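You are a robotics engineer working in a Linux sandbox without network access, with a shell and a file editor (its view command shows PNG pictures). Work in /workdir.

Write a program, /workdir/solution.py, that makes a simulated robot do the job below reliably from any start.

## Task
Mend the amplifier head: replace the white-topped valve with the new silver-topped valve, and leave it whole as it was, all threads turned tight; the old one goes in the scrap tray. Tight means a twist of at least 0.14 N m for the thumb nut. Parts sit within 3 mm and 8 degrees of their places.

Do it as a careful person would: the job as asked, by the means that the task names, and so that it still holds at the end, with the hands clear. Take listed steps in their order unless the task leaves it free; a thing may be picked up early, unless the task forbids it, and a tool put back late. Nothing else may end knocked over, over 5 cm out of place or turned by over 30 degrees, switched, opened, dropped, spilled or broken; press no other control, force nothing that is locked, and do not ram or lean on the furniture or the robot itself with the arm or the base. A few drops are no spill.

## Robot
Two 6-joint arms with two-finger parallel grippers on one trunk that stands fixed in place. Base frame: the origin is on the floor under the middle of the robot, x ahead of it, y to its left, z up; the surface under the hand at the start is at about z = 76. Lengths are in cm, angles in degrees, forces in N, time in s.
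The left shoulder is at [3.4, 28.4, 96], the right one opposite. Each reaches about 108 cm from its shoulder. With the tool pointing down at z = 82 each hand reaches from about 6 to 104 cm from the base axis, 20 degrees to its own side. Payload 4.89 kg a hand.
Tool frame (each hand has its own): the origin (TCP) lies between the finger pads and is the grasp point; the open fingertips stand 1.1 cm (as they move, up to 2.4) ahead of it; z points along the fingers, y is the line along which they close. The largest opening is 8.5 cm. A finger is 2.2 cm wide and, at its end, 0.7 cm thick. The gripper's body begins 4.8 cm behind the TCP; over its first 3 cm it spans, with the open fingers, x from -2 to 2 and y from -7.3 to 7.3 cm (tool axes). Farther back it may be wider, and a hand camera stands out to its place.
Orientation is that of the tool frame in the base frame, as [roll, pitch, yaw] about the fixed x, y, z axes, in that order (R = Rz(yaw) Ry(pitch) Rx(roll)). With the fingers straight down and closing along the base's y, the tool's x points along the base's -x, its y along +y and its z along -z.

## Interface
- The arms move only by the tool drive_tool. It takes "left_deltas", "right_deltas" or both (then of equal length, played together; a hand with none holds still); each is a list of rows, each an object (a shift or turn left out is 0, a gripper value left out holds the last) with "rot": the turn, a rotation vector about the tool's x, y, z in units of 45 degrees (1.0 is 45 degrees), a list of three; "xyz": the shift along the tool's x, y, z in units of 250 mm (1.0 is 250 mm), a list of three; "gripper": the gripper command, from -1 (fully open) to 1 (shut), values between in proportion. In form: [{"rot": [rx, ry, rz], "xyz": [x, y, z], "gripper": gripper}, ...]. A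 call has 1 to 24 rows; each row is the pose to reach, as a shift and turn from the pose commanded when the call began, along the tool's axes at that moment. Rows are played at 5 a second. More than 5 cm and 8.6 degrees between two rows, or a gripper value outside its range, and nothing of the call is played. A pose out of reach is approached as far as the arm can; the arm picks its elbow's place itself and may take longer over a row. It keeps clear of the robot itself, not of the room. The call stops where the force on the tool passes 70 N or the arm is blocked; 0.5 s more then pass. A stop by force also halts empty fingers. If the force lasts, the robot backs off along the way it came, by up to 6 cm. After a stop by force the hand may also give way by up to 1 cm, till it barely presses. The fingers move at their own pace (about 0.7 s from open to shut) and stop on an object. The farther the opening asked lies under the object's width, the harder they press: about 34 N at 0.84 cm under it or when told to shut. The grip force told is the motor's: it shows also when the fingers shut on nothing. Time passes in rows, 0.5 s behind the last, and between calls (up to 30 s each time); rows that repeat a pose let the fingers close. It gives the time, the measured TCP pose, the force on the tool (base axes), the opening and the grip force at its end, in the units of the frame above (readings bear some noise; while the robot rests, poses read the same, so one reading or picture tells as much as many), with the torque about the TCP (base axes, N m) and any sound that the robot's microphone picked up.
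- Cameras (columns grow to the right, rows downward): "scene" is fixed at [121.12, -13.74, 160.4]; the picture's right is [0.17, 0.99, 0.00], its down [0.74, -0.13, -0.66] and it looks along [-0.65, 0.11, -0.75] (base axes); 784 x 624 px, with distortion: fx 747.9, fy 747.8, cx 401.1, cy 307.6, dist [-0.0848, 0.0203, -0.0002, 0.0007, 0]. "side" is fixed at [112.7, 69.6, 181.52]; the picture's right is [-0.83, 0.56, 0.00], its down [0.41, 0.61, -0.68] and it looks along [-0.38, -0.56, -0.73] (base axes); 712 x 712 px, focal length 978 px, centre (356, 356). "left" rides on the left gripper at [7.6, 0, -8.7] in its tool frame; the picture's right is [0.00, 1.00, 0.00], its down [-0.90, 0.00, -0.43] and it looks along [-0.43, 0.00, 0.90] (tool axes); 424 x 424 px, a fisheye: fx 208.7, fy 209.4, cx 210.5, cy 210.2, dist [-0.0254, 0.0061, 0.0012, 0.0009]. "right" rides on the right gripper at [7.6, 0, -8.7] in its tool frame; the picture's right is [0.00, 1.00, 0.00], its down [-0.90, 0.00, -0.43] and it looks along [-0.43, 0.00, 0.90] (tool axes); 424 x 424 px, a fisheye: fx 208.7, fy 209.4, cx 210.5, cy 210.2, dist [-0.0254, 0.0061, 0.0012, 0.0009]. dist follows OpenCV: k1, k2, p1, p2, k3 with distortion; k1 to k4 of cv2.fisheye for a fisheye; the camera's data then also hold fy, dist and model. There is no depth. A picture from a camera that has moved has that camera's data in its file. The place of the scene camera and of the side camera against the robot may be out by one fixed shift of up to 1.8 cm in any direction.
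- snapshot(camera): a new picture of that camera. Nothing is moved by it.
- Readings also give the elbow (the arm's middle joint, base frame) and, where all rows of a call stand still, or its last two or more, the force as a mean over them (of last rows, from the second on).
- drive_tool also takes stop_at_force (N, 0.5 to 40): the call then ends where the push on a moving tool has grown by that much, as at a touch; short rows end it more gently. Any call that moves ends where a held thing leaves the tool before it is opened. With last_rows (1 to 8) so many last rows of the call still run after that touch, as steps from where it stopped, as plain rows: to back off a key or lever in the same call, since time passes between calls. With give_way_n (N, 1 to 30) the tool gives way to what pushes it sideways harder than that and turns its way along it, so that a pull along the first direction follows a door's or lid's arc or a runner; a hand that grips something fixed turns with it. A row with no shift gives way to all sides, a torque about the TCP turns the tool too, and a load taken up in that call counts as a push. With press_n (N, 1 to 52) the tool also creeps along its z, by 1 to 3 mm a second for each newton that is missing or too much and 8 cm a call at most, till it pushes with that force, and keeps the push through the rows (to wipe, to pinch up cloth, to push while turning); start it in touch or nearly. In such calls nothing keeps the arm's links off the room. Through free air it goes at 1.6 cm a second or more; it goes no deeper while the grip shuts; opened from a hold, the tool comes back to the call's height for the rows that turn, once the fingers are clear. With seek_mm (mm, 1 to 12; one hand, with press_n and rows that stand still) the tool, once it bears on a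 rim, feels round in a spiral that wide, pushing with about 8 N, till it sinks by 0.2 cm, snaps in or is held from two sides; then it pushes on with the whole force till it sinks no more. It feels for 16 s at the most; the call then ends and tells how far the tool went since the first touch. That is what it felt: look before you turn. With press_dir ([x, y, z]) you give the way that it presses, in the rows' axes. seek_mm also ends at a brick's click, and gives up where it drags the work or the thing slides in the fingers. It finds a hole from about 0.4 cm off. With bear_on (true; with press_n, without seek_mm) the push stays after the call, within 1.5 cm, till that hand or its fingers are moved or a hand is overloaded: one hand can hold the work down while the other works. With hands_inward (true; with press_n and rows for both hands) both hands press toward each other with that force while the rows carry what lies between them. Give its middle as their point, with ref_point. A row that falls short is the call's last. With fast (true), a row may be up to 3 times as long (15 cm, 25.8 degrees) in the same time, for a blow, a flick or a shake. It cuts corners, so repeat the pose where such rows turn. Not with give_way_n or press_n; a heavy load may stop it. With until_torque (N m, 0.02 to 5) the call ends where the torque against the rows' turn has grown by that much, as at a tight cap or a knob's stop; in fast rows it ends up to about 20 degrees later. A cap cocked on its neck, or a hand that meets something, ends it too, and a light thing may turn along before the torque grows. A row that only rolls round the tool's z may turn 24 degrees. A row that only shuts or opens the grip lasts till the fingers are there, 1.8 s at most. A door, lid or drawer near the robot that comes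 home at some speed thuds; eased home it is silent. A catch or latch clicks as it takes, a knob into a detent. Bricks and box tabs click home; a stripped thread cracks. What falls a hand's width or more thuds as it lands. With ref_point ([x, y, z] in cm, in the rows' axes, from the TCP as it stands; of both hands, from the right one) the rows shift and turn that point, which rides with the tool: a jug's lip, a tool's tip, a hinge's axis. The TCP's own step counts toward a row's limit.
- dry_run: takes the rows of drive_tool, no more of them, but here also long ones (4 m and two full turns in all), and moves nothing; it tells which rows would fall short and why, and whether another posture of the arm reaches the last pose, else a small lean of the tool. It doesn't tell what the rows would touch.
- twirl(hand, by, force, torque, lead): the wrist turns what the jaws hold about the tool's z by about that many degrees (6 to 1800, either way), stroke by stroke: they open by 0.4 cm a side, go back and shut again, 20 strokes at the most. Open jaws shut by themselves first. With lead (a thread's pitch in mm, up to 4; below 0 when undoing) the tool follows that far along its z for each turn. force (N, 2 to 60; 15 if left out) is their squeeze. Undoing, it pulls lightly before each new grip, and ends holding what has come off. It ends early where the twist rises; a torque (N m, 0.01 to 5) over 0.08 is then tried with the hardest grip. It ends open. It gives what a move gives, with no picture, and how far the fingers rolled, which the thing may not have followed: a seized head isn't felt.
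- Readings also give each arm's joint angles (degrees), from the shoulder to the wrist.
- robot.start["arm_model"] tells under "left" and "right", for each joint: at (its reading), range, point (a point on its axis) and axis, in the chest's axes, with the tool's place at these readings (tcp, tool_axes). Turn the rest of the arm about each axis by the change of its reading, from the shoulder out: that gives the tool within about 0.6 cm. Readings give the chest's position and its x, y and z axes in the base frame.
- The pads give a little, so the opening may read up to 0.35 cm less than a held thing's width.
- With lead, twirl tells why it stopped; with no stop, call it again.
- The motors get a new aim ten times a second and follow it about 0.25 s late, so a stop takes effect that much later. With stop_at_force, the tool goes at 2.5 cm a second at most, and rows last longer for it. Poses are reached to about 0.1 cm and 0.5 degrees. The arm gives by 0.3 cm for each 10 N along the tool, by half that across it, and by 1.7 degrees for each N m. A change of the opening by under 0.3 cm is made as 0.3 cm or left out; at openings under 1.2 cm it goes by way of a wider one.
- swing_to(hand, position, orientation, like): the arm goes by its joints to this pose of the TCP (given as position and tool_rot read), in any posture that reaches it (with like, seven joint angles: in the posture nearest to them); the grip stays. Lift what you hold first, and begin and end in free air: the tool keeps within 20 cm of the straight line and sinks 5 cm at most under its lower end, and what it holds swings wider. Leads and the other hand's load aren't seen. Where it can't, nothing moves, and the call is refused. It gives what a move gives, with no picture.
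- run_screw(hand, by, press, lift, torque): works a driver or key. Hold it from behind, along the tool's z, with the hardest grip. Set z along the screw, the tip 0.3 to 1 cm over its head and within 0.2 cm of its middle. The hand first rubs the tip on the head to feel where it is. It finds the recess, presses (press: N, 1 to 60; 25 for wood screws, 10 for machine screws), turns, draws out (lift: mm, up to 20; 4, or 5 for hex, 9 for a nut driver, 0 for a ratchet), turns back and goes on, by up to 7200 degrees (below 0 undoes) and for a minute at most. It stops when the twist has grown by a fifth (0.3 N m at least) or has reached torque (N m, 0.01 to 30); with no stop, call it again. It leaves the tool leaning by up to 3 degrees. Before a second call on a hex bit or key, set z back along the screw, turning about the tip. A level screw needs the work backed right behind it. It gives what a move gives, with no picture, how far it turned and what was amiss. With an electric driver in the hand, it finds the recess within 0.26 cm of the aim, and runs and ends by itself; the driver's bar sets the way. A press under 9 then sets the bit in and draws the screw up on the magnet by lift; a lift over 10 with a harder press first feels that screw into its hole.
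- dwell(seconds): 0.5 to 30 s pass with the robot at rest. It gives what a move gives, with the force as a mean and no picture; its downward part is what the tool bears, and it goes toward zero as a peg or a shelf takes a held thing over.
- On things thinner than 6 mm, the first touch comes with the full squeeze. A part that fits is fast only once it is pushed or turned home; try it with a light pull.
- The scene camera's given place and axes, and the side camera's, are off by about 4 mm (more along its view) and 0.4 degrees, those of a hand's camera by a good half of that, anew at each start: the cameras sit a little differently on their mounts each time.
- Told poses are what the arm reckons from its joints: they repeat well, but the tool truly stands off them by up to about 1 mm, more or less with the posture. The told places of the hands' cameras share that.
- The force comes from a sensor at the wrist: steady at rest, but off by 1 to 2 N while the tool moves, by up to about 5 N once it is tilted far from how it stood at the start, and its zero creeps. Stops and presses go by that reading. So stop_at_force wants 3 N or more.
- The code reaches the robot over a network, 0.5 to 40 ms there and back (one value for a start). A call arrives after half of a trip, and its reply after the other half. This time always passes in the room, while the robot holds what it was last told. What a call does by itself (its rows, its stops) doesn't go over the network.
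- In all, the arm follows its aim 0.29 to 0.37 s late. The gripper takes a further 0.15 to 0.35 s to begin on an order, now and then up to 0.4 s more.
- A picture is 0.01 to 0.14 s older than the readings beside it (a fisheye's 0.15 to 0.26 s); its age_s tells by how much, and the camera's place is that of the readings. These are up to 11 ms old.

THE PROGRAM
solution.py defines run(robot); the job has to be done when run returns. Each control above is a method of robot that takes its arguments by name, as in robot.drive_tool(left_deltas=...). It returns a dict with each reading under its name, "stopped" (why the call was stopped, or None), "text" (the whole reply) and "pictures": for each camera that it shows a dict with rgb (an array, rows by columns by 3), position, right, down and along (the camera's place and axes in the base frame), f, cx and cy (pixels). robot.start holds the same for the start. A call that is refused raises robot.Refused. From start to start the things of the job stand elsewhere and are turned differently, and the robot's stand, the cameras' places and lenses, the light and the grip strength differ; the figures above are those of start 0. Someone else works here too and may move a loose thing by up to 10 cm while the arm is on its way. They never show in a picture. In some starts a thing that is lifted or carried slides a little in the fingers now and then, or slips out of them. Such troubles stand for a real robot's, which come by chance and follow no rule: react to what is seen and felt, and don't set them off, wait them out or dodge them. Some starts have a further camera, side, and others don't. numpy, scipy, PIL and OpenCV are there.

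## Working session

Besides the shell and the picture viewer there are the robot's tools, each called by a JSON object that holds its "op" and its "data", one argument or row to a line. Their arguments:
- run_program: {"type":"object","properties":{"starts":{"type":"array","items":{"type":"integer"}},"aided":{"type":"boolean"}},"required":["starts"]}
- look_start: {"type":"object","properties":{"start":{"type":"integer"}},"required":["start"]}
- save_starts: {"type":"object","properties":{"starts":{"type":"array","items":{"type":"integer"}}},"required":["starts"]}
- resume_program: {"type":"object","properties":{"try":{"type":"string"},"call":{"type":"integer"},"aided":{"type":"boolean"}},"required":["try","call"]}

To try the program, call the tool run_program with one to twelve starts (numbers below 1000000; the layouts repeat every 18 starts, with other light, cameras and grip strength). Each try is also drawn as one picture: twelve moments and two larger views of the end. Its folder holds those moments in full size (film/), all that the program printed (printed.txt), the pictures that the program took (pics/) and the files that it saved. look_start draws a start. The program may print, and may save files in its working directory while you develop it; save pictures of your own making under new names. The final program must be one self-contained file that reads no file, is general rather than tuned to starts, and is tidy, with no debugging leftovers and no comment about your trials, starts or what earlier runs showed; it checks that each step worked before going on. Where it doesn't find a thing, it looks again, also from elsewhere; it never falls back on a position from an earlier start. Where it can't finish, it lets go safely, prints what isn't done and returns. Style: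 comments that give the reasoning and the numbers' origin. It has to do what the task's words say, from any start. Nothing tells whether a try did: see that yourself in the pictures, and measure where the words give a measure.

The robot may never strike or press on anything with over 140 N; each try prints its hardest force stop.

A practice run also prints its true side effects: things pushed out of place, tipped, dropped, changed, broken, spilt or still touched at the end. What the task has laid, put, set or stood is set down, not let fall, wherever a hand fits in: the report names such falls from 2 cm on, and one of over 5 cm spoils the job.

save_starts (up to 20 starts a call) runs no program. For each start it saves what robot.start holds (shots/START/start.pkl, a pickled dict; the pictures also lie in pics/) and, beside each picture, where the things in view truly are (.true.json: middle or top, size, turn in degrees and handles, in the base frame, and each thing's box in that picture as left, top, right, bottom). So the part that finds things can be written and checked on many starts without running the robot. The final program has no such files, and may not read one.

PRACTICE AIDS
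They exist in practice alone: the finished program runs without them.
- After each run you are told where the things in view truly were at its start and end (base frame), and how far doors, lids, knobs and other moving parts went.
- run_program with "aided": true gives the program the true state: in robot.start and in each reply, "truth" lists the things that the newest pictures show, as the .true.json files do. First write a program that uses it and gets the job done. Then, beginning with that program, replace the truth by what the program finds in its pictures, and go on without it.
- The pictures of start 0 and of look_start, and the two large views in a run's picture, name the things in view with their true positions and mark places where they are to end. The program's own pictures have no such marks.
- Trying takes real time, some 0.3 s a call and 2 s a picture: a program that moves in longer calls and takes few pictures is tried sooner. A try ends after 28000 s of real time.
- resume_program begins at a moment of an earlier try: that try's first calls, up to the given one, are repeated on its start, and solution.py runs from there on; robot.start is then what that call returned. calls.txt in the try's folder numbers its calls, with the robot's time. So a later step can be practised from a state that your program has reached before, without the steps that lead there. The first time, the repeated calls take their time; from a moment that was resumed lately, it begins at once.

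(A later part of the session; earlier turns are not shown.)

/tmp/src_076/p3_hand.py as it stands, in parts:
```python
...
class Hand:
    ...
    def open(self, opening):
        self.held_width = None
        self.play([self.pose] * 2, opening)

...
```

{"op": "run_program", "data": {
  "starts": [177,185,189,190,191,192,193,194,195,196,197,198]
}}

```text
start 177: the program ran to its end; ended at 1088 s after 429 calls; force stops 0; side effects: none; picture: runs/078_start177/film.png
truly, at the start (base frame, cm): valve cage middle [73.5, -5.0, 85.0], turned -90.0 degrees; silver-topped valve middle [73.5, -2.8, 84.2], turned -90.0 degrees; silver-topped valve middle [68.9, 18.4, 77.5], turned 158.0 degrees; thumb nut middle [73.5, 0.4, 89.5], turned -90.0 degrees; thumb nut middle [73.5, -10.4, 89.5], turned -90.0 degrees; white-topped valve middle [73.5, -7.2, 84.2], turned -90.0 degrees; scrap top [73.4, -30.2, 76.4], turned -91.0 degrees; scrap tray middle [73.4, -30.2, 77.4], turned -91.0 degrees; valve holder middle [74.7, 21.6, 77.0], turned -83.0 degrees
truly, at the end (base frame, cm): valve cage middle [73.4, -5.0, 85.0], turned -90.0 degrees; silver-topped valve middle [73.5, -2.8, 84.2], turned -90.0 degrees; silver-topped valve middle [73.5, -7.2, 84.2], turned -86.0 degrees; thumb nut middle [73.5, 0.4, 89.5], turned -50.0 degrees; thumb nut middle [73.5, -10.4, 89.5], turned -30.0 degrees; white-topped valve middle [73.6, -30.5, 78.0], turned -25.0 degrees; scrap top [73.4, -30.2, 76.4], turned -91.0 degrees; scrap tray middle [73.4, -30.2, 77.4], turned -91.0 degrees
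Done: the new valve is home, the old one is in the tray, and both nuts are tight.

start 185: the program ran to its end; ended at 2135 s after 888 calls; force stops 0; side effects: none; picture: runs/078_start185/film.png
truly, at the start (base frame, cm): valve cage middle [73.5, 0.0, 85.0], turned -90.0 degrees; silver-topped valve middle [73.5, 2.2, 84.2], turned -90.0 degrees; silver-topped valve middle [74.0, 32.5, 77.5], turned -36.0 degrees; thumb nut middle [73.5, 5.4, 89.5], turned -90.0 degrees; thumb nut middle [73.5, -5.4, 89.5], turned -90.0 degrees; white-topped valve middle [73.5, -2.2, 84.2], turned -90.0 degrees; scrap top [66.3, -24.6, 76.4], turned -115.0 degrees; scrap tray middle [66.3, -24.6, 77.4], turned -115.0 degrees; valve holder middle [74.0, 23.5, 77.0], turned -90.0 degrees; amp head middle [72.8, 0.0, 83.1], turned -90.0 degrees
truly, at the end (base frame, cm): valve cage middle [73.5, -0.1, 85.0], turned -90.0 degrees; silver-topped valve middle [73.5, 2.2, 84.2], turned -90.0 degrees; silver-topped valve middle [73.5, -2.2, 84.2], turned -35.0 degrees; thumb nut middle [73.5, 5.4, 89.5], turned -14.0 degrees; thumb nut middle [73.5, -5.4, 89.5], turned -22.0 degrees; white-topped valve middle [66.3, -25.0, 78.0], turned -91.0 degrees; scrap top [66.3, -24.6, 76.4], turned -115.0 degrees; scrap tray middle [66.3, -24.6, 77.4], turned -115.0 degrees
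truly, parts that move: amp power switch turns from -24 (shut) to 24 (open) degrees: -24 at the start, -24 to -24 on the way, -24 at the end; polisher switch turns from -24 (shut) to 24 (open) degrees: -24 at the start, -24 to -24 on the way, -24 at the end
Done: the new valve is home, the old one is in the tray, and both nuts are tight.

start 189: the program ran to its end; ended at 1092 s after 445 calls; force stops 0; side effects: none; picture: runs/078_start189/film.png
truly, at the start (base frame, cm): valve cage middle [78.5, -5.0, 85.0], turned -90.0 degrees; silver-topped valve middle [78.5, -2.8, 84.2], turned -90.0 degrees; silver-topped valve middle [84.1, 20.7, 77.6], turned -179.0 degrees; thumb nut middle [78.5, 0.4, 89.5], turned -90.0 degrees; thumb nut middle [78.5, -10.4, 89.5], turned -90.0 degrees; white-topped valve middle [78.5, -7.2, 84.2], turned -90.0 degrees; scrap top [82.9, -27.8, 76.4], turned -88.0 degrees; valve holder middle [76.7, 15.5, 77.0], turned -110.0 degrees; amp head middle [77.8, -5.0, 83.1], turned -90.0 degrees
truly, at the end (base frame, cm): valve cage middle [78.5, -5.0, 85.0], turned -90.0 degrees; silver-topped valve middle [78.5, -2.8, 84.2], turned -90.0 degrees; silver-topped valve middle [78.5, -7.2, 84.2], turned 10.0 degrees; thumb nut middle [78.5, 0.4, 89.5], turned -58.0 degrees; thumb nut middle [78.5, -10.4, 89.5], turned -125.0 degrees; white-topped valve middle [82.7, -28.3, 78.0], turned -168.0 degrees; scrap top [82.9, -27.8, 76.4], turned -88.0 degrees
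Done: the new valve is home, the old one is in the tray, and both nuts are tight.

start 190: the program ran to its end; ended at 1091 s after 431 calls; force stops 0; side effects: none; picture: runs/078_start190/film.png
truly, at the start (base frame, cm): valve cage middle [78.5, 5.0, 85.0], turned -90.0 degrees; silver-topped valve middle [78.5, 7.2, 84.2], turned -90.0 degrees; silver-topped valve middle [80.9, 25.4, 77.5], turned -171.0 degrees; thumb nut middle [78.5, 10.4, 89.5], turned -90.0 degrees; thumb nut middle [78.5, -0.4, 89.5], turned -90.0 degrees; white-topped valve middle [78.5, 2.8, 84.2], turned -90.0 degrees; scrap top [75.5, -22.1, 76.4], turned -87.0 degrees; valve holder middle [76.4, 31.1, 77.0], turned -105.0 degrees; scrap tray middle [75.5, -22.1, 77.4], turned -87.0 degrees
truly, at the end (base frame, cm): valve cage middle [78.5, 4.9, 85.0], turned -90.0 degrees; silver-topped valve middle [78.5, 7.2, 84.2], turned -90.0 degrees; silver-topped valve middle [78.5, 2.8, 84.2], turned -49.0 degrees; thumb nut middle [78.5, 10.4, 89.5], turned -62.0 degrees; thumb nut middle [78.5, -0.4, 89.5], turned -116.0 degrees; white-topped valve middle [75.4, -22.5, 78.0], turned -146.0 degrees; scrap top [75.5, -22.1, 76.4], turned -87.0 degrees
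Done: the new valve is home, the old one is in the tray, and both nuts are tight.

start 191: the program ran to its end; ended at 1063 s after 412 calls; force stops 0; side effects: none; picture: runs/078_start191/film.png
truly, at the start (base frame, cm): valve cage middle [83.5, -5.0, 85.0], turned -90.0 degrees; silver-topped valve middle [83.5, -2.8, 84.2], turned -90.0 degrees; silver-topped valve middle [75.3, 17.6, 77.5], turned -165.0 degrees; thumb nut middle [83.5, 0.4, 89.5], turned -90.0 degrees; thumb nut middle [83.5, -10.4, 89.5], turned -90.0 degrees; white-topped valve middle [83.5, -7.2, 84.2], turned -90.0 degrees; scrap top [88.7, -31.6, 76.4], turned -81.0 degrees
truly, at the end (base frame, cm): valve cage middle [83.5, -5.1, 85.0], turned -90.0 degrees; silver-topped valve middle [83.5, -2.8, 84.2], turned -90.0 degrees; silver-topped valve middle [83.5, -7.2, 84.2], turned -15.0 degrees; thumb nut middle [83.5, 0.4, 89.5], turned -69.0 degrees; thumb nut middle [83.5, -10.4, 89.5], turned -129.0 degrees; white-topped valve middle [89.1, -31.9, 78.0], turned -7.0 degrees; scrap top [88.7, -31.6, 76.4], turned -81.0 degrees
truly, parts that move: amp volume knob turns from 0 (shut) to 300 (open) degrees: 0 at the start, 0 to 0 on the way, 0 at the end; polisher switch turns from -24 (shut) to 24 (open) degrees: -24 at the start, -24 to -24 on the way, -24 at the end
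Done: the new valve is home, the old one is in the tray, and both nuts are tight.

start 192: the program ran to its end; ended at 1057 s after 428 calls; force stops 0; side effects: none; picture: runs/078_start192/film.png
truly, at the start (base frame, cm): valve cage middle [68.5, 10.0, 85.0], turned -90.0 degrees; silver-topped valve middle [68.5, 12.2, 84.2], turned -90.0 degrees; silver-topped valve middle [70.5, 42.0, 77.6], turned 136.0 degrees; thumb nut middle [68.5, 15.4, 89.5], turned -90.0 degrees; thumb nut middle [68.5, 4.6, 89.5], turned -90.0 degrees; white-topped valve middle [68.5, 7.8, 84.2], turned -90.0 degrees; scrap top [62.7, -17.8, 76.4], turned -62.0 degrees; valve holder middle [69.0, 33.5, 77.0], turned -90.0 degrees; amp head middle [67.8, 10.0, 83.1], turned -90.0 degrees; scrap tray middle [62.7, -17.8, 77.4], turned -62.0 degrees
truly, at the end (base frame, cm): valve cage middle [68.5, 10.0, 85.0], turned -90.0 degrees; silver-topped valve middle [68.5, 12.2, 84.2], turned -90.0 degrees; silver-topped valve middle [68.5, 7.8, 84.2], turned -168.0 degrees; thumb nut middle [68.5, 15.4, 89.5], turned -58.0 degrees; thumb nut middle [68.5, 4.6, 89.5], turned -97.0 degrees; white-topped valve middle [62.9, -18.2, 78.0], turned -116.0 degrees; scrap top [62.7, -17.8, 76.4], turned -62.0 degrees; valve holder middle [69.0, 33.5, 77.0], turned -90.0 degrees
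Done: the new valve is home, the old one is in the tray, and both nuts are tight.

start 193: the program ran to its end; ended at 1034 s after 416 calls; force stops 0; side effects: none; picture: runs/078_start193/film.png
truly, at the start (base frame, cm): valve cage middle [68.5, 5.0, 85.0], turned -90.0 degrees; silver-topped valve middle [68.5, 7.2, 84.2], turned -90.0 degrees; silver-topped valve middle [64.1, 37.6, 77.6], turned 127.0 degrees; thumb nut middle [68.5, 10.4, 89.5], turned -90.0 degrees; thumb nut middle [68.5, -0.4, 89.5], turned -90.0 degrees; white-topped valve middle [68.5, 2.8, 84.2], turned -90.0 degrees; scrap top [64.7, -19.4, 76.4], turned -60.0 degrees; valve holder middle [68.5, 28.4, 77.0], turned -85.0 degrees; amp head middle [67.8, 5.0, 83.1], turned -90.0 degrees; scrap tray middle [64.7, -19.4, 77.4], turned -60.0 degrees
truly, at the end (base frame, cm): valve cage middle [68.5, 5.0, 85.0], turned -90.0 degrees; silver-topped valve middle [68.5, 7.2, 84.2], turned -90.0 degrees; silver-topped valve middle [68.5, 2.8, 84.2], turned 112.0 degrees; thumb nut middle [68.5, 10.4, 89.5], turned -49.0 degrees; thumb nut middle [68.5, -0.4, 89.5], turned 174.0 degrees; white-topped valve middle [65.9, -19.4, 77.9], turned 25.0 degrees; scrap top [64.7, -19.4, 76.4], turned -60.0 degrees; valve holder middle [68.5, 28.4, 77.0], turned -85.0 degrees
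Done: the new valve is home, the old one is in the tray, and both nuts are tight.

start 194: the program ran to its end; ended at 1132 s after 470 calls; force stops 0; side effects: none; picture: runs/078_start194/film.png
truly, at the start (base frame, cm): valve cage middle [83.5, 0.0, 85.0], turned -90.0 degrees; silver-topped valve middle [83.5, 2.2, 84.2], turned -90.0 degrees; silver-topped valve middle [85.0, 30.1, 77.6], turned 66.0 degrees; thumb nut middle [83.5, 5.4, 89.5], turned -90.0 degrees; thumb nut middle [83.5, -5.4, 89.5], turned -90.0 degrees; white-topped valve middle [83.5, -2.2, 84.2], turned -90.0 degrees; scrap top [79.6, -27.9, 76.4], turned -80.0 degrees; scrap tray middle [79.6, -27.9, 77.4], turned -80.0 degrees
truly, at the end (base frame, cm): valve cage middle [83.5, 0.0, 85.0], turned -90.0 degrees; silver-topped valve middle [83.5, 2.2, 84.2], turned -90.0 degrees; silver-topped valve middle [83.5, -2.2, 84.2], turned -3.0 degrees; thumb nut middle [83.5, 5.4, 89.5], turned 82.0 degrees; thumb nut middle [83.5, -5.4, 89.5], turned 161.0 degrees; white-topped valve middle [79.8, -28.6, 78.0], turned -123.0 degrees; scrap top [79.6, -27.9, 76.4], turned -80.0 degrees
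Done: the new valve is home, the old one is in the tray, and both nuts are tight.

start 195: the program ran to its end; ended at 1032 s after 429 calls; force stops 0; side effects: none; picture: runs/078_start195/film.png
truly, at the start (base frame, cm): valve cage middle [73.5, -5.0, 85.0], turned -90.0 degrees; silver-topped valve middle [73.5, -2.8, 84.2], turned -90.0 degrees; silver-topped valve middle [68.9, 18.4, 77.5], turned 158.0 degrees; thumb nut middle [73.5, 0.4, 89.5], turned -90.0 degrees; thumb nut middle [73.5, -10.4, 89.5], turned -90.0 degrees; white-topped valve middle [73.5, -7.2, 84.2], turned -90.0 degrees; scrap top [73.4, -30.2, 76.4], turned -91.0 degrees; valve holder middle [74.7, 21.6, 77.0], turned -83.0 degrees; amp head middle [72.8, -5.0, 83.1], turned -90.0 degrees; scrap tray middle [73.4, -30.2, 77.4], turned -91.0 degrees
truly, at the end (base frame, cm): valve cage middle [73.5, -5.0, 85.0], turned -90.0 degrees; silver-topped valve middle [73.5, -2.8, 84.2], turned -90.0 degrees; silver-topped valve middle [73.5, -7.2, 84.2], turned -89.0 degrees; thumb nut middle [73.5, 0.4, 89.5], turned -64.0 degrees; thumb nut middle [73.5, -10.4, 89.5], turned -126.0 degrees; white-topped valve middle [72.6, -30.6, 77.9], turned -174.0 degrees; scrap top [73.4, -30.2, 76.4], turned -91.0 degrees; scrap tray middle [73.4, -30.2, 77.4], turned -91.0 degrees
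Done: the new valve is home, the old one is in the tray, and both nuts are tight.

start 196: the program ran to its end; ended at 1040 s after 430 calls; force stops 0; side effects: none; picture: runs/078_start196/film.png
truly, at the start (base frame, cm): valve cage middle [73.5, -5.0, 85.0], turned -90.0 degrees; silver-topped valve middle [73.5, -2.8, 84.2], turned -90.0 degrees; silver-topped valve middle [63.8, 13.2, 77.5], turned -135.0 degrees; thumb nut middle [73.5, 0.4, 89.5], turned -90.0 degrees; thumb nut middle [73.5, -10.4, 89.5], turned -90.0 degrees; white-topped valve middle [73.5, -7.2, 84.2], turned -90.0 degrees; scrap top [66.1, -31.6, 76.4], turned -120.0 degrees; valve holder middle [74.0, 18.5, 77.0], turned -90.0 degrees
truly, at the end (base frame, cm): valve cage middle [73.5, -5.0, 85.0], turned -90.0 degrees; silver-topped valve middle [73.5, -2.8, 84.2], turned -90.0 degrees; silver-topped valve middle [73.5, -7.2, 84.2], turned 105.0 degrees; thumb nut middle [73.5, 0.4, 89.5], turned -73.0 degrees; thumb nut middle [73.5, -10.4, 89.5], turned 159.0 degrees; white-topped valve middle [65.8, -31.9, 78.0], turned 174.0 degrees; scrap top [66.1, -31.6, 76.4], turned -120.0 degrees; scrap tray middle [66.1, -31.6, 77.4], turned -120.0 degrees
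Done: the new valve is home, the old one is in the tray, and both nuts are tight.

start 197: the program ran to its end; ended at 1136 s after 444 calls; force stops 0; side effects: none; picture: runs/078_start197/film.png
truly, at the start (base frame, cm): valve cage middle [63.5, -5.0, 85.0], turned -90.0 degrees; silver-topped valve middle [63.5, -2.8, 84.2], turned -90.0 degrees; silver-topped valve middle [63.2, 25.4, 77.6], turned -51.0 degrees; thumb nut middle [63.5, 0.4, 89.5], turned -90.0 degrees; thumb nut middle [63.5, -10.4, 89.5], turned -90.0 degrees; white-topped valve middle [63.5, -7.2, 84.2], turned -90.0 degrees; scrap top [66.3, -33.7, 76.4], turned -77.0 degrees; scrap tray middle [66.3, -33.7, 77.4], turned -77.0 degrees; cross screwdriver middle [80.0, -31.0, 77.5], turned -82.0 degrees; flat screwdriver middle [85.5, -31.0, 77.5], turned -86.0 degrees; amp head middle [62.8, -5.0, 83.1], turned -90.0 degrees; valve holder middle [64.0, 18.5, 77.0], turned -90.0 degrees
truly, at the end (base frame, cm): valve cage middle [63.5, -5.1, 85.0], turned -90.0 degrees; silver-topped valve middle [63.5, -2.8, 84.2], turned -90.0 degrees; silver-topped valve middle [63.5, -7.2, 84.2], turned -79.0 degrees; thumb nut middle [63.5, 0.4, 89.5], turned -75.0 degrees; thumb nut middle [63.5, -10.4, 89.5], turned -124.0 degrees; white-topped valve middle [65.6, -34.5, 78.0], turned -101.0 degrees; scrap top [66.3, -33.7, 76.4], turned -77.0 degrees; scrap tray middle [66.3, -33.7, 77.4], turned -77.0 degrees
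Done: the new valve is home, the old one is in the tray, and both nuts are tight.

start 198: the program ran to its end; ended at 1099 s after 448 calls; force stops 0; side effects: none; picture: runs/078_start198/film.png
truly, at the start (base frame, cm): valve cage middle [73.5, 0.0, 85.0], turned -90.0 degrees; silver-topped valve middle [73.5, 2.2, 84.2], turned -90.0 degrees; silver-topped valve middle [75.7, 27.7, 77.5], turned -65.0 degrees; thumb nut middle [73.5, 5.4, 89.5], turned -90.0 degrees; thumb nut middle [73.5, -5.4, 89.5], turned -90.0 degrees; white-topped valve middle [73.5, -2.2, 84.2], turned -90.0 degrees; scrap top [73.6, -27.0, 76.4], turned -98.0 degrees; scrap tray middle [73.6, -27.0, 77.4], turned -98.0 degrees; valve holder middle [74.7, 22.4, 77.0], turned -80.0 degrees; amp head middle [72.8, 0.0, 83.1], turned -90.0 degrees; cross screwdriver middle [90.0, -26.0, 77.5], turned -82.0 degrees
truly, at the end (base frame, cm): valve cage middle [73.5, -0.1, 85.0], turned -90.0 degrees; silver-topped valve middle [73.5, 2.2, 84.2], turned -90.0 degrees; silver-topped valve middle [73.5, -2.2, 84.2], turned -96.0 degrees; thumb nut middle [73.5, 5.4, 89.5], turned -64.0 degrees; thumb nut middle [73.5, -5.4, 89.5], turned -118.0 degrees; white-topped valve middle [73.7, -27.4, 78.0], turned -50.0 degrees; scrap top [73.6, -27.0, 76.4], turned -98.0 degrees
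Done: the new valve is home, the old one is in the tray, and both nuts are tight.
```

```bash
cd /workdir; for s in 177 189 190 191 192 193 194 195 196 197 198; do echo == $s; grep -E "LOST|again|thud|nudge|Traceback|dry run says|crack|rubbed|heard=" runs/078_start$s/log.txt | grep -v "heard=pop $\|heard=snap $" | cut -c1-200; grep "tray from" runs/078_start$s/log.txt; done; echo; dev/lg 078_start185 200 | grep -v "false nut\|^!.*by=" | sed -n '14,200p'
```

```text
== 177
*220 [509] tray from the hand [ 73.44 -30.02  76.  ] [ 73.44 -30.32  76.  ] 89.27 45.06
== 189
*317 [684] rubbed -0.01
*219 [492] tray from the hand [ 82.89 -27.72  76.  ] [ 82.89 -27.72  76.  ] 91.74 61.42
== 190
*220 [512] tray from the hand [ 75.74 -22.19  76.  ] [ 75.74 -22.19  76.  ] 92.39 69.23
== 191
*220 [518] tray from the hand [ 88.79 -31.52  76.  ] [ 88.79 -31.82  76.  ] 98.48 63.88
== 192
*302 [656] rubbed 0.01
*221 [493] tray from the hand [ 62.68 -17.85  76.  ] [ 62.68 -17.85  76.  ] 118.10 66.55
== 193
*220 [493] tray from the hand [ 64.88 -19.54  76.  ] [ 64.88 -19.54  76.  ] 119.73 66.24
== 194
*107 [236] LOST left [83.5   5.35 94.23] 0.00
*107 [236] again left nut
*344 [727] rubbed -0.01
*245 [532] tray from the hand [ 79.5  -28.06  76.  ] [ 79.5  -28.36  76.  ] 99.95 57.87
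== 195
*220 [487] tray from the hand [ 73.48 -30.25  76.  ] [ 73.48 -30.55  76.  ] 89.47 63.16
== 196
!289 [609] l 4x [73.6  -7.11 88.44] -90 -0 err [-0.07 -0.17 -0.87] o=None w=2.72 gf=40.6 f=[-0.6, -1.8, 1.9] m=0.03 press_n=10 seek_mm=5 the left tool went since the first touch=(-0.07 -0.16 -0.84) st
*220 [479] tray from the hand [ 66.04 -31.73  76.  ] [ 66.04 -32.03  76.  ] 59.82 59.50
== 197
!271 [606] l 4x [63.56 -7.48 88.37] 90 0 err [-0.21  0.35 -0.84] o=None w=2.81 gf=36.7 f=[0.8, 0.3, 1.5] m=0.0 press_n=10 seek_mm=5 the left tool went since the first touch=(-0.20 0.35 -0.86) stopped 
*281 [619] again cage the cage is not where it was
*324 [738] rubbed -0.01
*219 [502] tray from the hand [ 66.37 -33.58  76.  ] [ 66.37 -33.88  76.  ] 102.81 74.12
== 198
*321 [694] rubbed -0.02
*220 [498] tray from the hand [ 73.66 -27.07  76.  ] [ 73.66 -27.07  76.  ] 82.41 67.04

*117 [262] find left nut ((NUT_ON_RIM [74.1   8.41 86.15] 86.16 0.72) (NUT [74.09 24.38 76.  ] 0.00 0.72) (NUT_ON_RIM [73.95 23.91 76.  ] -8.00 0.71))
*125 [285] confirm ((NUT [73.8   7.52 86.15] 0.00 0.66) (NUT_ON_RIM [74.11  8.09 86.15] 66.40 0.74))
*125 [285] Traceback (most recent call last):
*125 [285] STEP undo the right nut
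*130 [301] nut felt 92.49
*168 [421] carry right nut right [73.53 -5.49 92.64] -> [ 74.79 -10.18  87.7 ] 89.92 0.00 lowest max 91.64 13
*173 [430] set down [0.02 0.03 0.08]
*176 [434] STEP take the cage off
*187 [458] cage felt (91.31 91.37)
*196 [476] carry cage right [73.5  -0.03 88.5 ] -> [ 84.5 -13.5  83.5] 59.92 0.00 lowest max 92.70 14
*201 [491] set down [ 0.04  0.03 -0.04]
*210 [507] take left nut [74.11  8.09 86.15] -113.60 -> [73.49  5.85 86.15] -30.01 0.26 left -113.60 45.00
*210 [507] again left nut the left nut is not where it was
*214 [512] find left nut ((NUT [69.61  2.9  81.  ] 0.00 0.80) (NUT_ON_RIM [69.83  3.12 81.  ] 170.15 0.78) (NUT [74.37 24.54 76.  ] 0.00 0.76) (NUT_ON_RIM [73.99 23.96 76.  ] 168.76 0.73))
*220 [523] confirm ((NUT [69.64  2.86 81.  ] 0.00 0.85) (NUT_ON_RIM [69.58  2.89 81.  ] 85.16 0.82))
*224 [527] take left nut [69.64  2.86 81.  ] 0.00 -> [69.67  2.86 81.  ] 0.00 0.81 left 0.00 0
*228 [535] carry left nut left [69.67  2.86 83.55] -> [74.81 10.12 88.7 ] 44.92 0.00 lowest max 87.64 19
*233 [545] set down [ 0.05 -0.05 -0.  ]
*236 [549] STEP put the old valve in the scrap tray
*241 [559] white -1=152.17 1=9.63
*244 [563] find tray ((TRAY [ 66.48 -24.75  76.  ] 65.13 0.74))
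*250 [572] confirm ((TRAY [ 66.45 -24.73  76.  ] 65.16 0.78))
*256 [583] carry old valve right [73.56 -3.03 87.27] -> [ 64.91 -27.41  79.28] -119.87 60.00 lowest max 83.70 41
!257 [586] r 4x [73.56 -3.03 88.77] 90 -24 err [ 0.03  0.07 -0.03] o=None w=2.84 gf=35.6 f=[1.0, 0.9, 0.3] m=0.06  heard=pop 
*262 [597] tray from the hand [ 66.45 -24.73  76.  ] [ 66.15 -25.03  76.  ] 65.16 37.91
*264 [603] set down [0.08 0.03 0.  ]
*271 [614] STEP push the new valve home
*276 [623] take new valve [73.92 32.59 76.  ] 41.35 -> [73.86 32.56 76.  ] 40.35 0.79 left 41.35 45.00
*280 [631] carry new valve left [75.65 34.07 78.69] -> [70.18 36.78 82.34] 41.35 -45.00 lowest max 81.75 14
*285 [644] set down [-0.02 -0.03 -0.07]
*292 [655] find new valve ((STANDING_VALVE [70.85 37.57 76.  ] 0.00 0.87))
*298 [666] confirm ((LYING_VALVE [72.17 36.55 76.  ] 366.84 0.28) (STANDING_VALVE [70.84 37.58 76.  ] 0.00 0.87))
*302 [671] take new valve [70.84 37.58 76.  ] -0.00 -> [70.96 37.6  76.  ] -0.00 0.83 left -0.00 0
*306 [678] carry new valve left [70.96 37.6  83.21] -> [73.44 -2.09 87.41] 89.72 0.00 lowest max 83.70 42
*312 [697] valve touch [0.02 0.03 0.11]
*312 [697] valve seek [0.02 0.03 0.11]
!313 [700] l 10x [73.46 -2.06 87.52] 90 -0 err [ 0.05  0.01 -0.16] o=None w=2.8 gf=35.5 f=[-2.5, 3.1, 28.1] m=-0.04 press_n=29.00 heard=snap 
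*313 [700] valve pushed [ 0.07  0.04 -0.05] snap
*317 [706] STEP put the cage on
*323 [716] take cage [ 84.5 -13.5  76. ] 59.92 -> [ 84.6  -13.61  76.  ] 59.81 0.85 right 59.92 0
*327 [725] carry cage right [ 84.6  -13.61  83.5 ] -> [73.56 -0.17 88.5 ] 90.13 0.00 lowest max 92.70 14
*332 [740] cage touch [-0.02 -0.04  0.26]
*332 [740] cage seek [-0.02 -0.04  0.26]
*340 [754] cage end right 0.26
*341 [759] rubbed -0.01
*347 [774] cage end left -0.02
*353 [789] cage end right -0.02
*359 [804] cage end left -0.02
*359 [804] STEP tighten the left nut
*365 [813] take left nut [74.81 10.12 86.15] 269.92 -> [74.79 10.17 86.15] 269.92 0.88 left -90.08 0
*369 [820] carry left nut left [74.79 10.17 88.7 ] -> [73.47  5.51 92.75] -90.00 0.00 lowest max 91.64 6
*373 [828] nut touch [ 0.04 -0.   -0.56]
*373 [828] nut seek [ 0.04 -0.   -0.56]
*411 [990] nut done True 0.02
*412 [991] STEP tighten the right nut
*418 [1001] take right nut [ 74.79 -10.18  85.15] 101.63 -> [ 74.91 -10.25  85.15] 101.63 0.85 right 101.63 0
*422 [1009] carry right nut right [ 74.91 -10.25  87.7 ] -> [73.57 -5.57 92.75] 90.00 0.00 lowest max 91.64 6
!425 [1013] r 5x [73.57 -5.57 94.19] 90 0 err [ 0.11 -0.16 -0.01] o=None w=0.0 gf=28.8 f=[1.7, -0.1, 0.8] m=0.0  stopped in row 5 (right hand)=the held thing left the tool; the commanded pose is now t
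*425 [1013] LOST right [73.68 -5.73 94.18] 0.00
*425 [1013] again right nut it has slipped out of the fingers
*432 [1023] find right nut ((NUT [ 93.69 -15.87  76.  ] 0.00 0.63) (NUT_ON_RIM [95.79 -6.26 76.  ] 76.97 0.71) (NUT_ON_RIM [95.8  -6.27 76.  ] 77.36 0.69) (NUT_ON_RIM [ 94.05 -16.66  76.  ] -8.00 0.67
*439 [1038] confirm ((NUT [96.   -6.59 76.  ] 0.00 0.64) (NUT_ON_RIM [95.75 -6.34 76.  ] 92.08 0.73))
*439 [1038] nudge right nut [94.82 -2.82 79.2 ] [95.01 -8.16 79.2 ]
*447 [1060] find right nut ((NUT [95.99 -6.48 76.  ] 0.00 0.67) (NUT [106.9  -13.25  76.  ] 0.00 0.65) (NUT [ 94.94 -25.98  76.  ] 0.00 0.61) (NUT_ON_RIM [95.87 -6.29 76.  ] 90.05 0.77) (NUT_ON_RIM [ 
*454 [1075] confirm ((NUT [95.9  -6.59 76.  ] 0.00 0.61) (NUT_ON_RIM [95.75 -6.34 76.  ] 93.56 0.71))
*454 [1075] nudge right nut [94.73 -2.85 79.2 ] [95.06 -8.19 79.2 ]
*462 [1097] find right nut ((NUT [95.92 -6.64 76.  ] 0.00 0.71) (NUT [106.87 -13.24  76.  ] 0.00 0.65) (NUT [ 95.1  -25.97  76.  ] 0.00 0.60) (NUT_ON_RIM [95.84 -6.3  76.  ] 91.02 0.80) (NUT_ON_RIM [ 
*469 [1112] confirm ((NUT [95.94 -6.6  76.  ] 0.00 0.63) (NUT_ON_RIM [95.8  -6.31 76.  ] 91.64 0.72))
*469 [1112] nudge right nut [92.22 -4.03 79.2 ] [96.1  -7.69 79.2 ]
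*477 [1134] find right nut ((NUT [95.99 -6.52 76.  ] 0.00 0.67) (NUT [106.88 -13.26  76.  ] 0.00 0.62) (NUT_ON_RIM [95.87 -6.28 76.  ] 89.01 0.77) (NUT_ON_RIM [ 93.86 -16.65  76.  ] 8.61 0.69) (NUT_ON
*484 [1149] confirm ((NUT [95.93 -6.6  76.  ] 0.00 0.63) (NUT_ON_RIM [95.81 -6.35 76.  ] 92.44 0.73))
*484 [1149] nudge right nut [94.85 -2.84 79.2 ] [95.08 -8.18 79.2 ]
*492 [1171] find right nut ((NUT [95.93 -6.59 76.  ] 0.00 0.67) (NUT [84.42 -4.98 76.  ] 0.00 0.65) (NUT [106.84 -13.26  76.  ] 0.00 0.64) (NUT_ON_RIM [95.79 -6.29 76.  ] 88.78 0.77) (NUT_ON_RIM [84.1
*499 [1186] confirm ((NUT [96.02 -6.59 76.  ] 0.00 0.64) (NUT_ON_RIM [95.77 -6.33 76.  ] 92.37 0.75))
*499 [1186] nudge right nut [94.82 -2.81 79.2 ] [95.05 -8.15 79.2 ]
*507 [1208] find right nut ((NUT [95.95 -6.66 76.  ] 0.00 0.69) (NUT [106.85 -13.21  76.  ] 0.00 0.64) (NUT_ON_RIM [95.86 -6.27 76.  ] 89.53 0.80) (NUT_ON_RIM [ 93.86 -16.63  76.  ] 2.85 0.70) (NUT_ON
*514 [1223] confirm ((NUT [95.94 -6.61 76.  ] 0.00 0.63) (NUT_ON_RIM [95.79 -6.31 76.  ] 90.40 0.72))
*514 [1223] nudge right nut [94.96 -2.77 79.2 ] [95.   -8.09 79.2 ]
*522 [1245] find right nut ((NUT [95.9  -5.85 76.  ] 0.00 0.70) (NUT [106.83 -13.24  76.  ] 0.00 0.64) (NUT [ 94.95 -25.97  76.  ] 0.00 0.60) (NUT_ON_RIM [95.81 -6.3  76.  ] 90.11 0.79) (NUT_ON_RIM [ 
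*529 [1260] confirm ((NUT [95.93 -6.61 76.  ] 0.00 0.62) (NUT_ON_RIM [95.81 -6.28 76.  ] 88.92 0.73))
*533 [1266] take right nut [95.81 -6.28 76.  ] 88.92 -> [95.79 -6.21 76.  ] 259.96 0.65 right -91.08 45.00
*537 [1274] carry right nut right [95.59 -7.36 78.57] -> [91.98  3.33 78.57] -91.08 45.00 lowest max 80.17 9
*542 [1284] set down [-0.03  0.01 -0.05]
*551 [1302] take right nut [92.   4.5 76. ] 88.92 -> [91.98  4.38 76.  ] 96.92 0.53 left 88.92 45.00
*555 [1310] carry right nut left [91.75  6.23 78.57] -> [87.53 10.47 78.42] -91.08 -45.00 lowest max 84.16 42
*561 [1328] set down [ 0.04 -0.03  0.06]
*568 [1338] find right nut ((NUT [87.51  8.95 76.  ] 0.00 0.92) (NUT [73.07 24.48 76.  ] 0.00 0.70) (NUT_ON_RIM [87.25  8.91 76.  ] 10.89 0.81) (NUT_ON_RIM [73.57 24.18 76.  ] 16.48 0.61))
*576 [1361] confirm ((NUT [87.51  9.02 76.  ] 0.00 0.91) (NUT_ON_RIM [87.27  9.06 76.  ] 167.47 0.80))
*580 [1385] take right nut [87.51  9.02 76.  ] 315.00 -> [87.52  8.94 76.  ] 315.00 0.88 left -45.00 0
*584 [1392] carry right nut left [87.52  8.94 78.55] -> [83.    3.   78.55] -165.00 0.00 lowest max 80.14 19
*589 [1405] set down [-0.03  0.02  0.02]
*600 [1425] take right nut [83.  3. 76.] 510.00 -> [82.94  2.81 76.  ] 510.00 0.96 right 150.00 0
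*604 [1433] carry right nut right [82.94  2.81 78.55] -> [73.57 -5.57 92.75] 135.00 0.00 lowest max 91.64 14
*608 [1444] nut touch [ 0.01  0.02 -1.19]
*608 [1444] nut seek [ 0.01  0.02 -1.19]
*608 [1444] carry right nut right [73.57 -5.57 91.55] -> [83.    3.   78.55] 180.00 0.00 lowest max 91.64 14
*613 [1456] set down [-0.04  0.03  0.03]
*616 [1460] again right nut the nut is upside down, and the thread does not take it
*624 [1477] take right nut [83.  3. 76.] 555.00 -> [82.75  3.23 76.  ] 555.00 0.65 left -165.00 0
*628 [1485] carry right nut left [82.75  3.23 78.55] -> [84.5   4.5  78.55] -165.00 0.00 lowest max 80.14 3
*633 [1494] set down [-0.05 -0.01 -0.02]
*643 [1514] take right nut [84.5  4.5 76. ] 645.00 -> [84.55  4.23 76.  ] 645.00 0.73 right -75.00 45.00
*647 [1521] carry right nut right [84.89  2.96 78.57] -> [ 86.98 -10.95  78.42] 75.00 -45.00 lowest max 91.64 56
*654 [1543] set down [0.02 0.08 0.2 ]
*661 [1553] find right nut ((NUT [106.86 -13.21  76.  ] 0.00 0.65) (NUT_ON_RIM [87.89 -8.96 76.  ] 72.07 0.70) (NUT_ON_RIM [ 93.79 -16.76  76.  ] 12.73 0.69) (NUT_ON_RIM [ 95.26 -25.52  76.  ] 54.51 0
*668 [1568] confirm ((NUT [87.61 -8.44 76.  ] 0.00 0.55) (NUT_ON_RIM [87.37 -8.76 76.  ] 67.32 0.67))
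*673 [1578] take right nut [87.37 -8.76 76.  ] 787.32 -> [87.47 -8.87 76.  ] 808.50 0.60 right 67.32 0
*673 [1578] again right nut the right nut is not where it was
*677 [1584] find right nut ((NUT [ 90.86 -24.53  76.  ] 0.00 0.72) (NUT [106.88 -13.25  76.  ] 0.00 0.65) (NUT_ON_RIM [ 93.8  -16.78  76.  ] 12.98 0.71) (NUT_ON_RIM [106.78 -13.15  76.  ] 121.80 0.66)
*684 [1599] confirm ((NUT [ 94.73 -16.46  76.  ] 0.00 0.00) (NUT_ON_RIM [ 93.84 -16.58  76.  ] 9.47 0.00))
*692 [1619] confirm ((NUT [ 95.25 -25.57  76.  ] 0.00 0.00) (NUT_ON_RIM [ 95.3  -25.34  76.  ] 91.37 0.00))
*700 [1640] confirm ((NUT [ 95.26 -25.5   76.  ] 0.00 0.00) (NUT_ON_RIM [ 95.89 -25.28  76.  ] 111.19 0.00))
*708 [1662] confirm ((NUT [106.85 -13.6   76.  ] 0.00 0.00) (NUT_ON_RIM [106.81 -13.45  76.  ] 94.14 0.00))
*712 [1674] find right nut ((NUT [ 89.88 -24.74  76.  ] 0.00 0.70) (NUT [106.7  -12.95  76.  ] 0.00 0.62) (NUT [104.44  -6.7   76.  ] 0.00 0.61) (NUT_ON_RIM [ 93.88 -16.8   76.  ] 2.98 0.68) (NUT_ON_R
*719 [1689] confirm ((NUT [ 94.73 -16.47  76.  ] 0.00 0.00) (NUT_ON_RIM [ 93.84 -16.6   76.  ] 8.67 0.00))
*727 [1710] confirm ((NUT [ 95.42 -25.55  76.  ] 0.00 0.00) (NUT_ON_RIM [ 95.09 -25.31  76.  ] 49.23 0.00))
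*735 [1732] confirm ((NUT [106.77 -13.43  76.  ] 0.00 0.00) (NUT_ON_RIM [104.3   -7.03  76.  ] 124.52 0.00))
*743 [1753] confirm ((NUT [106.88 -13.59  76.  ] 0.00 0.00) (NUT_ON_RIM [106.8  -13.46  76.  ] 92.85 0.00))
*751 [1774] confirm ((NUT [ 94.59 -25.51  76.  ] 0.00 0.00) (NUT_ON_RIM [ 94.69 -24.5   76.  ] 2.09 0.00))
*755 [1785] find right nut ((NUT [87.39 -8.77 76.  ] 0.00 0.73) (NUT [ 90.86 -23.93  76.  ] 0.00 0.68) (NUT [106.8  -13.54  76.  ] 0.00 0.61) (NUT_ON_RIM [87.62 -8.62 76.  ] 51.34 0.75) (NUT_ON_RIM [ 
*762 [1800] confirm ((NUT [ 95.39 -25.55  76.  ] 0.00 0.00) (NUT_ON_RIM [ 95.19 -25.3   76.  ] 79.99 0.00))
*770 [1822] confirm ((NUT [87.98 -8.72 76.  ] 0.00 0.53) (NUT_ON_RIM [87.33 -8.78 76.  ] 74.30 0.65))
*775 [1832] take right nut [87.33 -8.78 76.  ] 794.30 -> [87.63 -8.91 76.  ] 929.45 0.60 right 74.30 0
*779 [1840] carry right nut right [87.33 -8.78 79.05] -> [87.5  -9.   79.05] -75.70 0.00 lowest max 80.19 23
*784 [1853] set down [ 0.02 -0.01 -0.02]
*792 [1864] take right nut [87.5 -9.  76. ] 644.30 -> [88.04 -9.23 76.  ] 784.85 0.55 right -75.70 45.00
*792 [1864] again right nut the right nut is not where it was
*797 [1875] find right nut ((NUT [87.58 -8.65 76.  ] 0.00 0.74) (NUT [106.86 -13.24  76.  ] 0.00 0.64) (NUT_ON_RIM [87.76 -9.05 76.  ] 106.61 0.87) (NUT_ON_RIM [ 93.85 -16.74  76.  ] 11.63 0.69) (NUT_
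*804 [1890] confirm ((NUT [87.76 -9.24 76.  ] 0.00 0.66) (NUT_ON_RIM [87.65 -9.08 76.  ] 105.21 0.81))
*808 [1896] take right nut [87.65 -9.08 76.  ] 645.21 -> [87.66 -9.25 76.  ] 653.21 0.58 right -74.79 45.00
*812 [1904] carry right nut right [ 88.4  -10.96  78.57] -> [ 87.13 -10.42  78.42] 75.21 -45.00 lowest max 83.31 34
*818 [1920] set down [-0.01 -0.    0.35]
*825 [1930] find right nut ((NUT [87.69 -8.91 76.  ] 0.00 0.91) (NUT [ 89.78 -24.48  76.  ] 0.00 0.78) (NUT [84.03 -5.02 76.  ] 0.00 0.66) (NUT [106.84 -13.18  76.  ] 0.00 0.65) (NUT_ON_RIM [87.58 -8.
*832 [1945] confirm ((NUT [87.62 -8.96 76.  ] 0.00 0.96) (NUT_ON_RIM [87.66 -8.92 76.  ] 179.48 0.85))
*837 [1954] take right nut [87.62 -8.96 76.  ] 765.00 -> [87.62 -9.   76.  ] 765.00 0.96 right 45.00 0
*841 [1962] carry right nut right [87.62 -9.   78.55] -> [73.57 -5.57 92.75] 45.00 0.00 lowest max 91.64 15
*845 [1972] nut touch [-0.04 -0.   -0.11]
*846 [1973] nut seek [-0.12  0.05 -0.6 ]
*884 [2128] nut done True -0.02
*888 [2135] END real 1716.02
```

```bash
cd /workdir; grep -E "^.(44[0-4]) " runs/078_start185/log.txt | cut -c1-230; dev/lg 078_start197 200 | grep -E "cage" ; python3 - <<'E'
from PIL import Image
import glob
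fs=sorted(glob.glob('runs/078_start185/pics/*_right.png'),key=lambda f:int(f.split('/')[-1].split('_')[0]))
n=sum(1 for l in open('runs/078_start185/log.txt') if '] snap right' in l and int(l[1:].split()[0])<=439)
Image.open(fs[n]).resize((848,848),Image.LANCZOS).save('/tmp/n.png'); print(fs[n])
E
```

```text
 440 [1044] r 21x [94.82 -2.82 95.2 ] 2 -20 err [ 0.03  0.03 -0.03] o=0.0 w=0.0 gf=28.4 f=[1.8, -2.0, 0.9] m=0.09   
 441 [1049] r 24x [94.82 -2.82 83.56] 2 -20 err [ 0.01 -0.02 -0.05] o=None w=0.0 gf=29.0 f=[1.8, -1.5, 0.9] m=0.06 stop_at_force=4.00  
 442 [1051] r 9x [94.82 -2.82 79.2 ] 2 -20 err [ 0.   -0.    1.95] o=None w=0.0 gf=25.8 f=[1.6, -1.6, 1.9] m=0.08 stop_at_force=4.00 stopped in row 7 (right hand)=the force on the tool changed by as much as was asked; the commande
 443 [1053] r 4x [94.36 -3.02 95.2 ] 2 -20 err [-0.   -0.03  0.03] o=None w=0.0 gf=28.9 f=[2.2, -1.3, 0.0] m=0.04   
 444 [1058] r 24x [ 85.44  -9.89 102.  ] 164 0 err [0.01 0.01 0.04] o=8.5 w=8.53 gf=0.0 f=[0.7, 0.3, 0.6] m=0.0   
*166 [399] STEP take the cage off
*177 [422] cage felt (91.40 91.36)
*186 [439] carry cage right [63.49 -5.07 88.5 ] -> [78.5  3.  83.5] 59.99 0.00 lowest max 92.70 13
*276 [614] STEP put the cage on
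*281 [619] take cage [78.5  3.  76. ] 59.99 -> [76.68  4.14 76.  ] 137.52 0.12 left 59.99 0
*281 [619] again cage the cage is not where it was
*286 [630] find cage ((CAGE [75.74 11.5  76.  ] 66.32 0.69) (CAGE [75.76 11.53 76.  ] 66.29 0.64) (CAGE_ON_SIDE [76.07 11.98 76.  ] 246.45 0.31))
*299 [675] take cage [75.75 11.44 76.  ] 66.26 -> [75.7  11.42 76.  ] 66.11 0.91 left 66.26 0
*303 [683] carry cage left [75.7  11.42 83.5 ] -> [63.51 -5.22 88.5 ] 89.88 0.00 lowest max 92.70 16
*308 [699] cage touch [0.01 0.02 0.2 ]
*308 [699] cage seek [0.01 0.02 0.2 ]
*317 [718] cage end right 0.01
*323 [732] cage end left 0.25
*330 [752] cage end right -0.03
*336 [767] cage end left -0.01
runs/078_start185/pics/489_right.png
```

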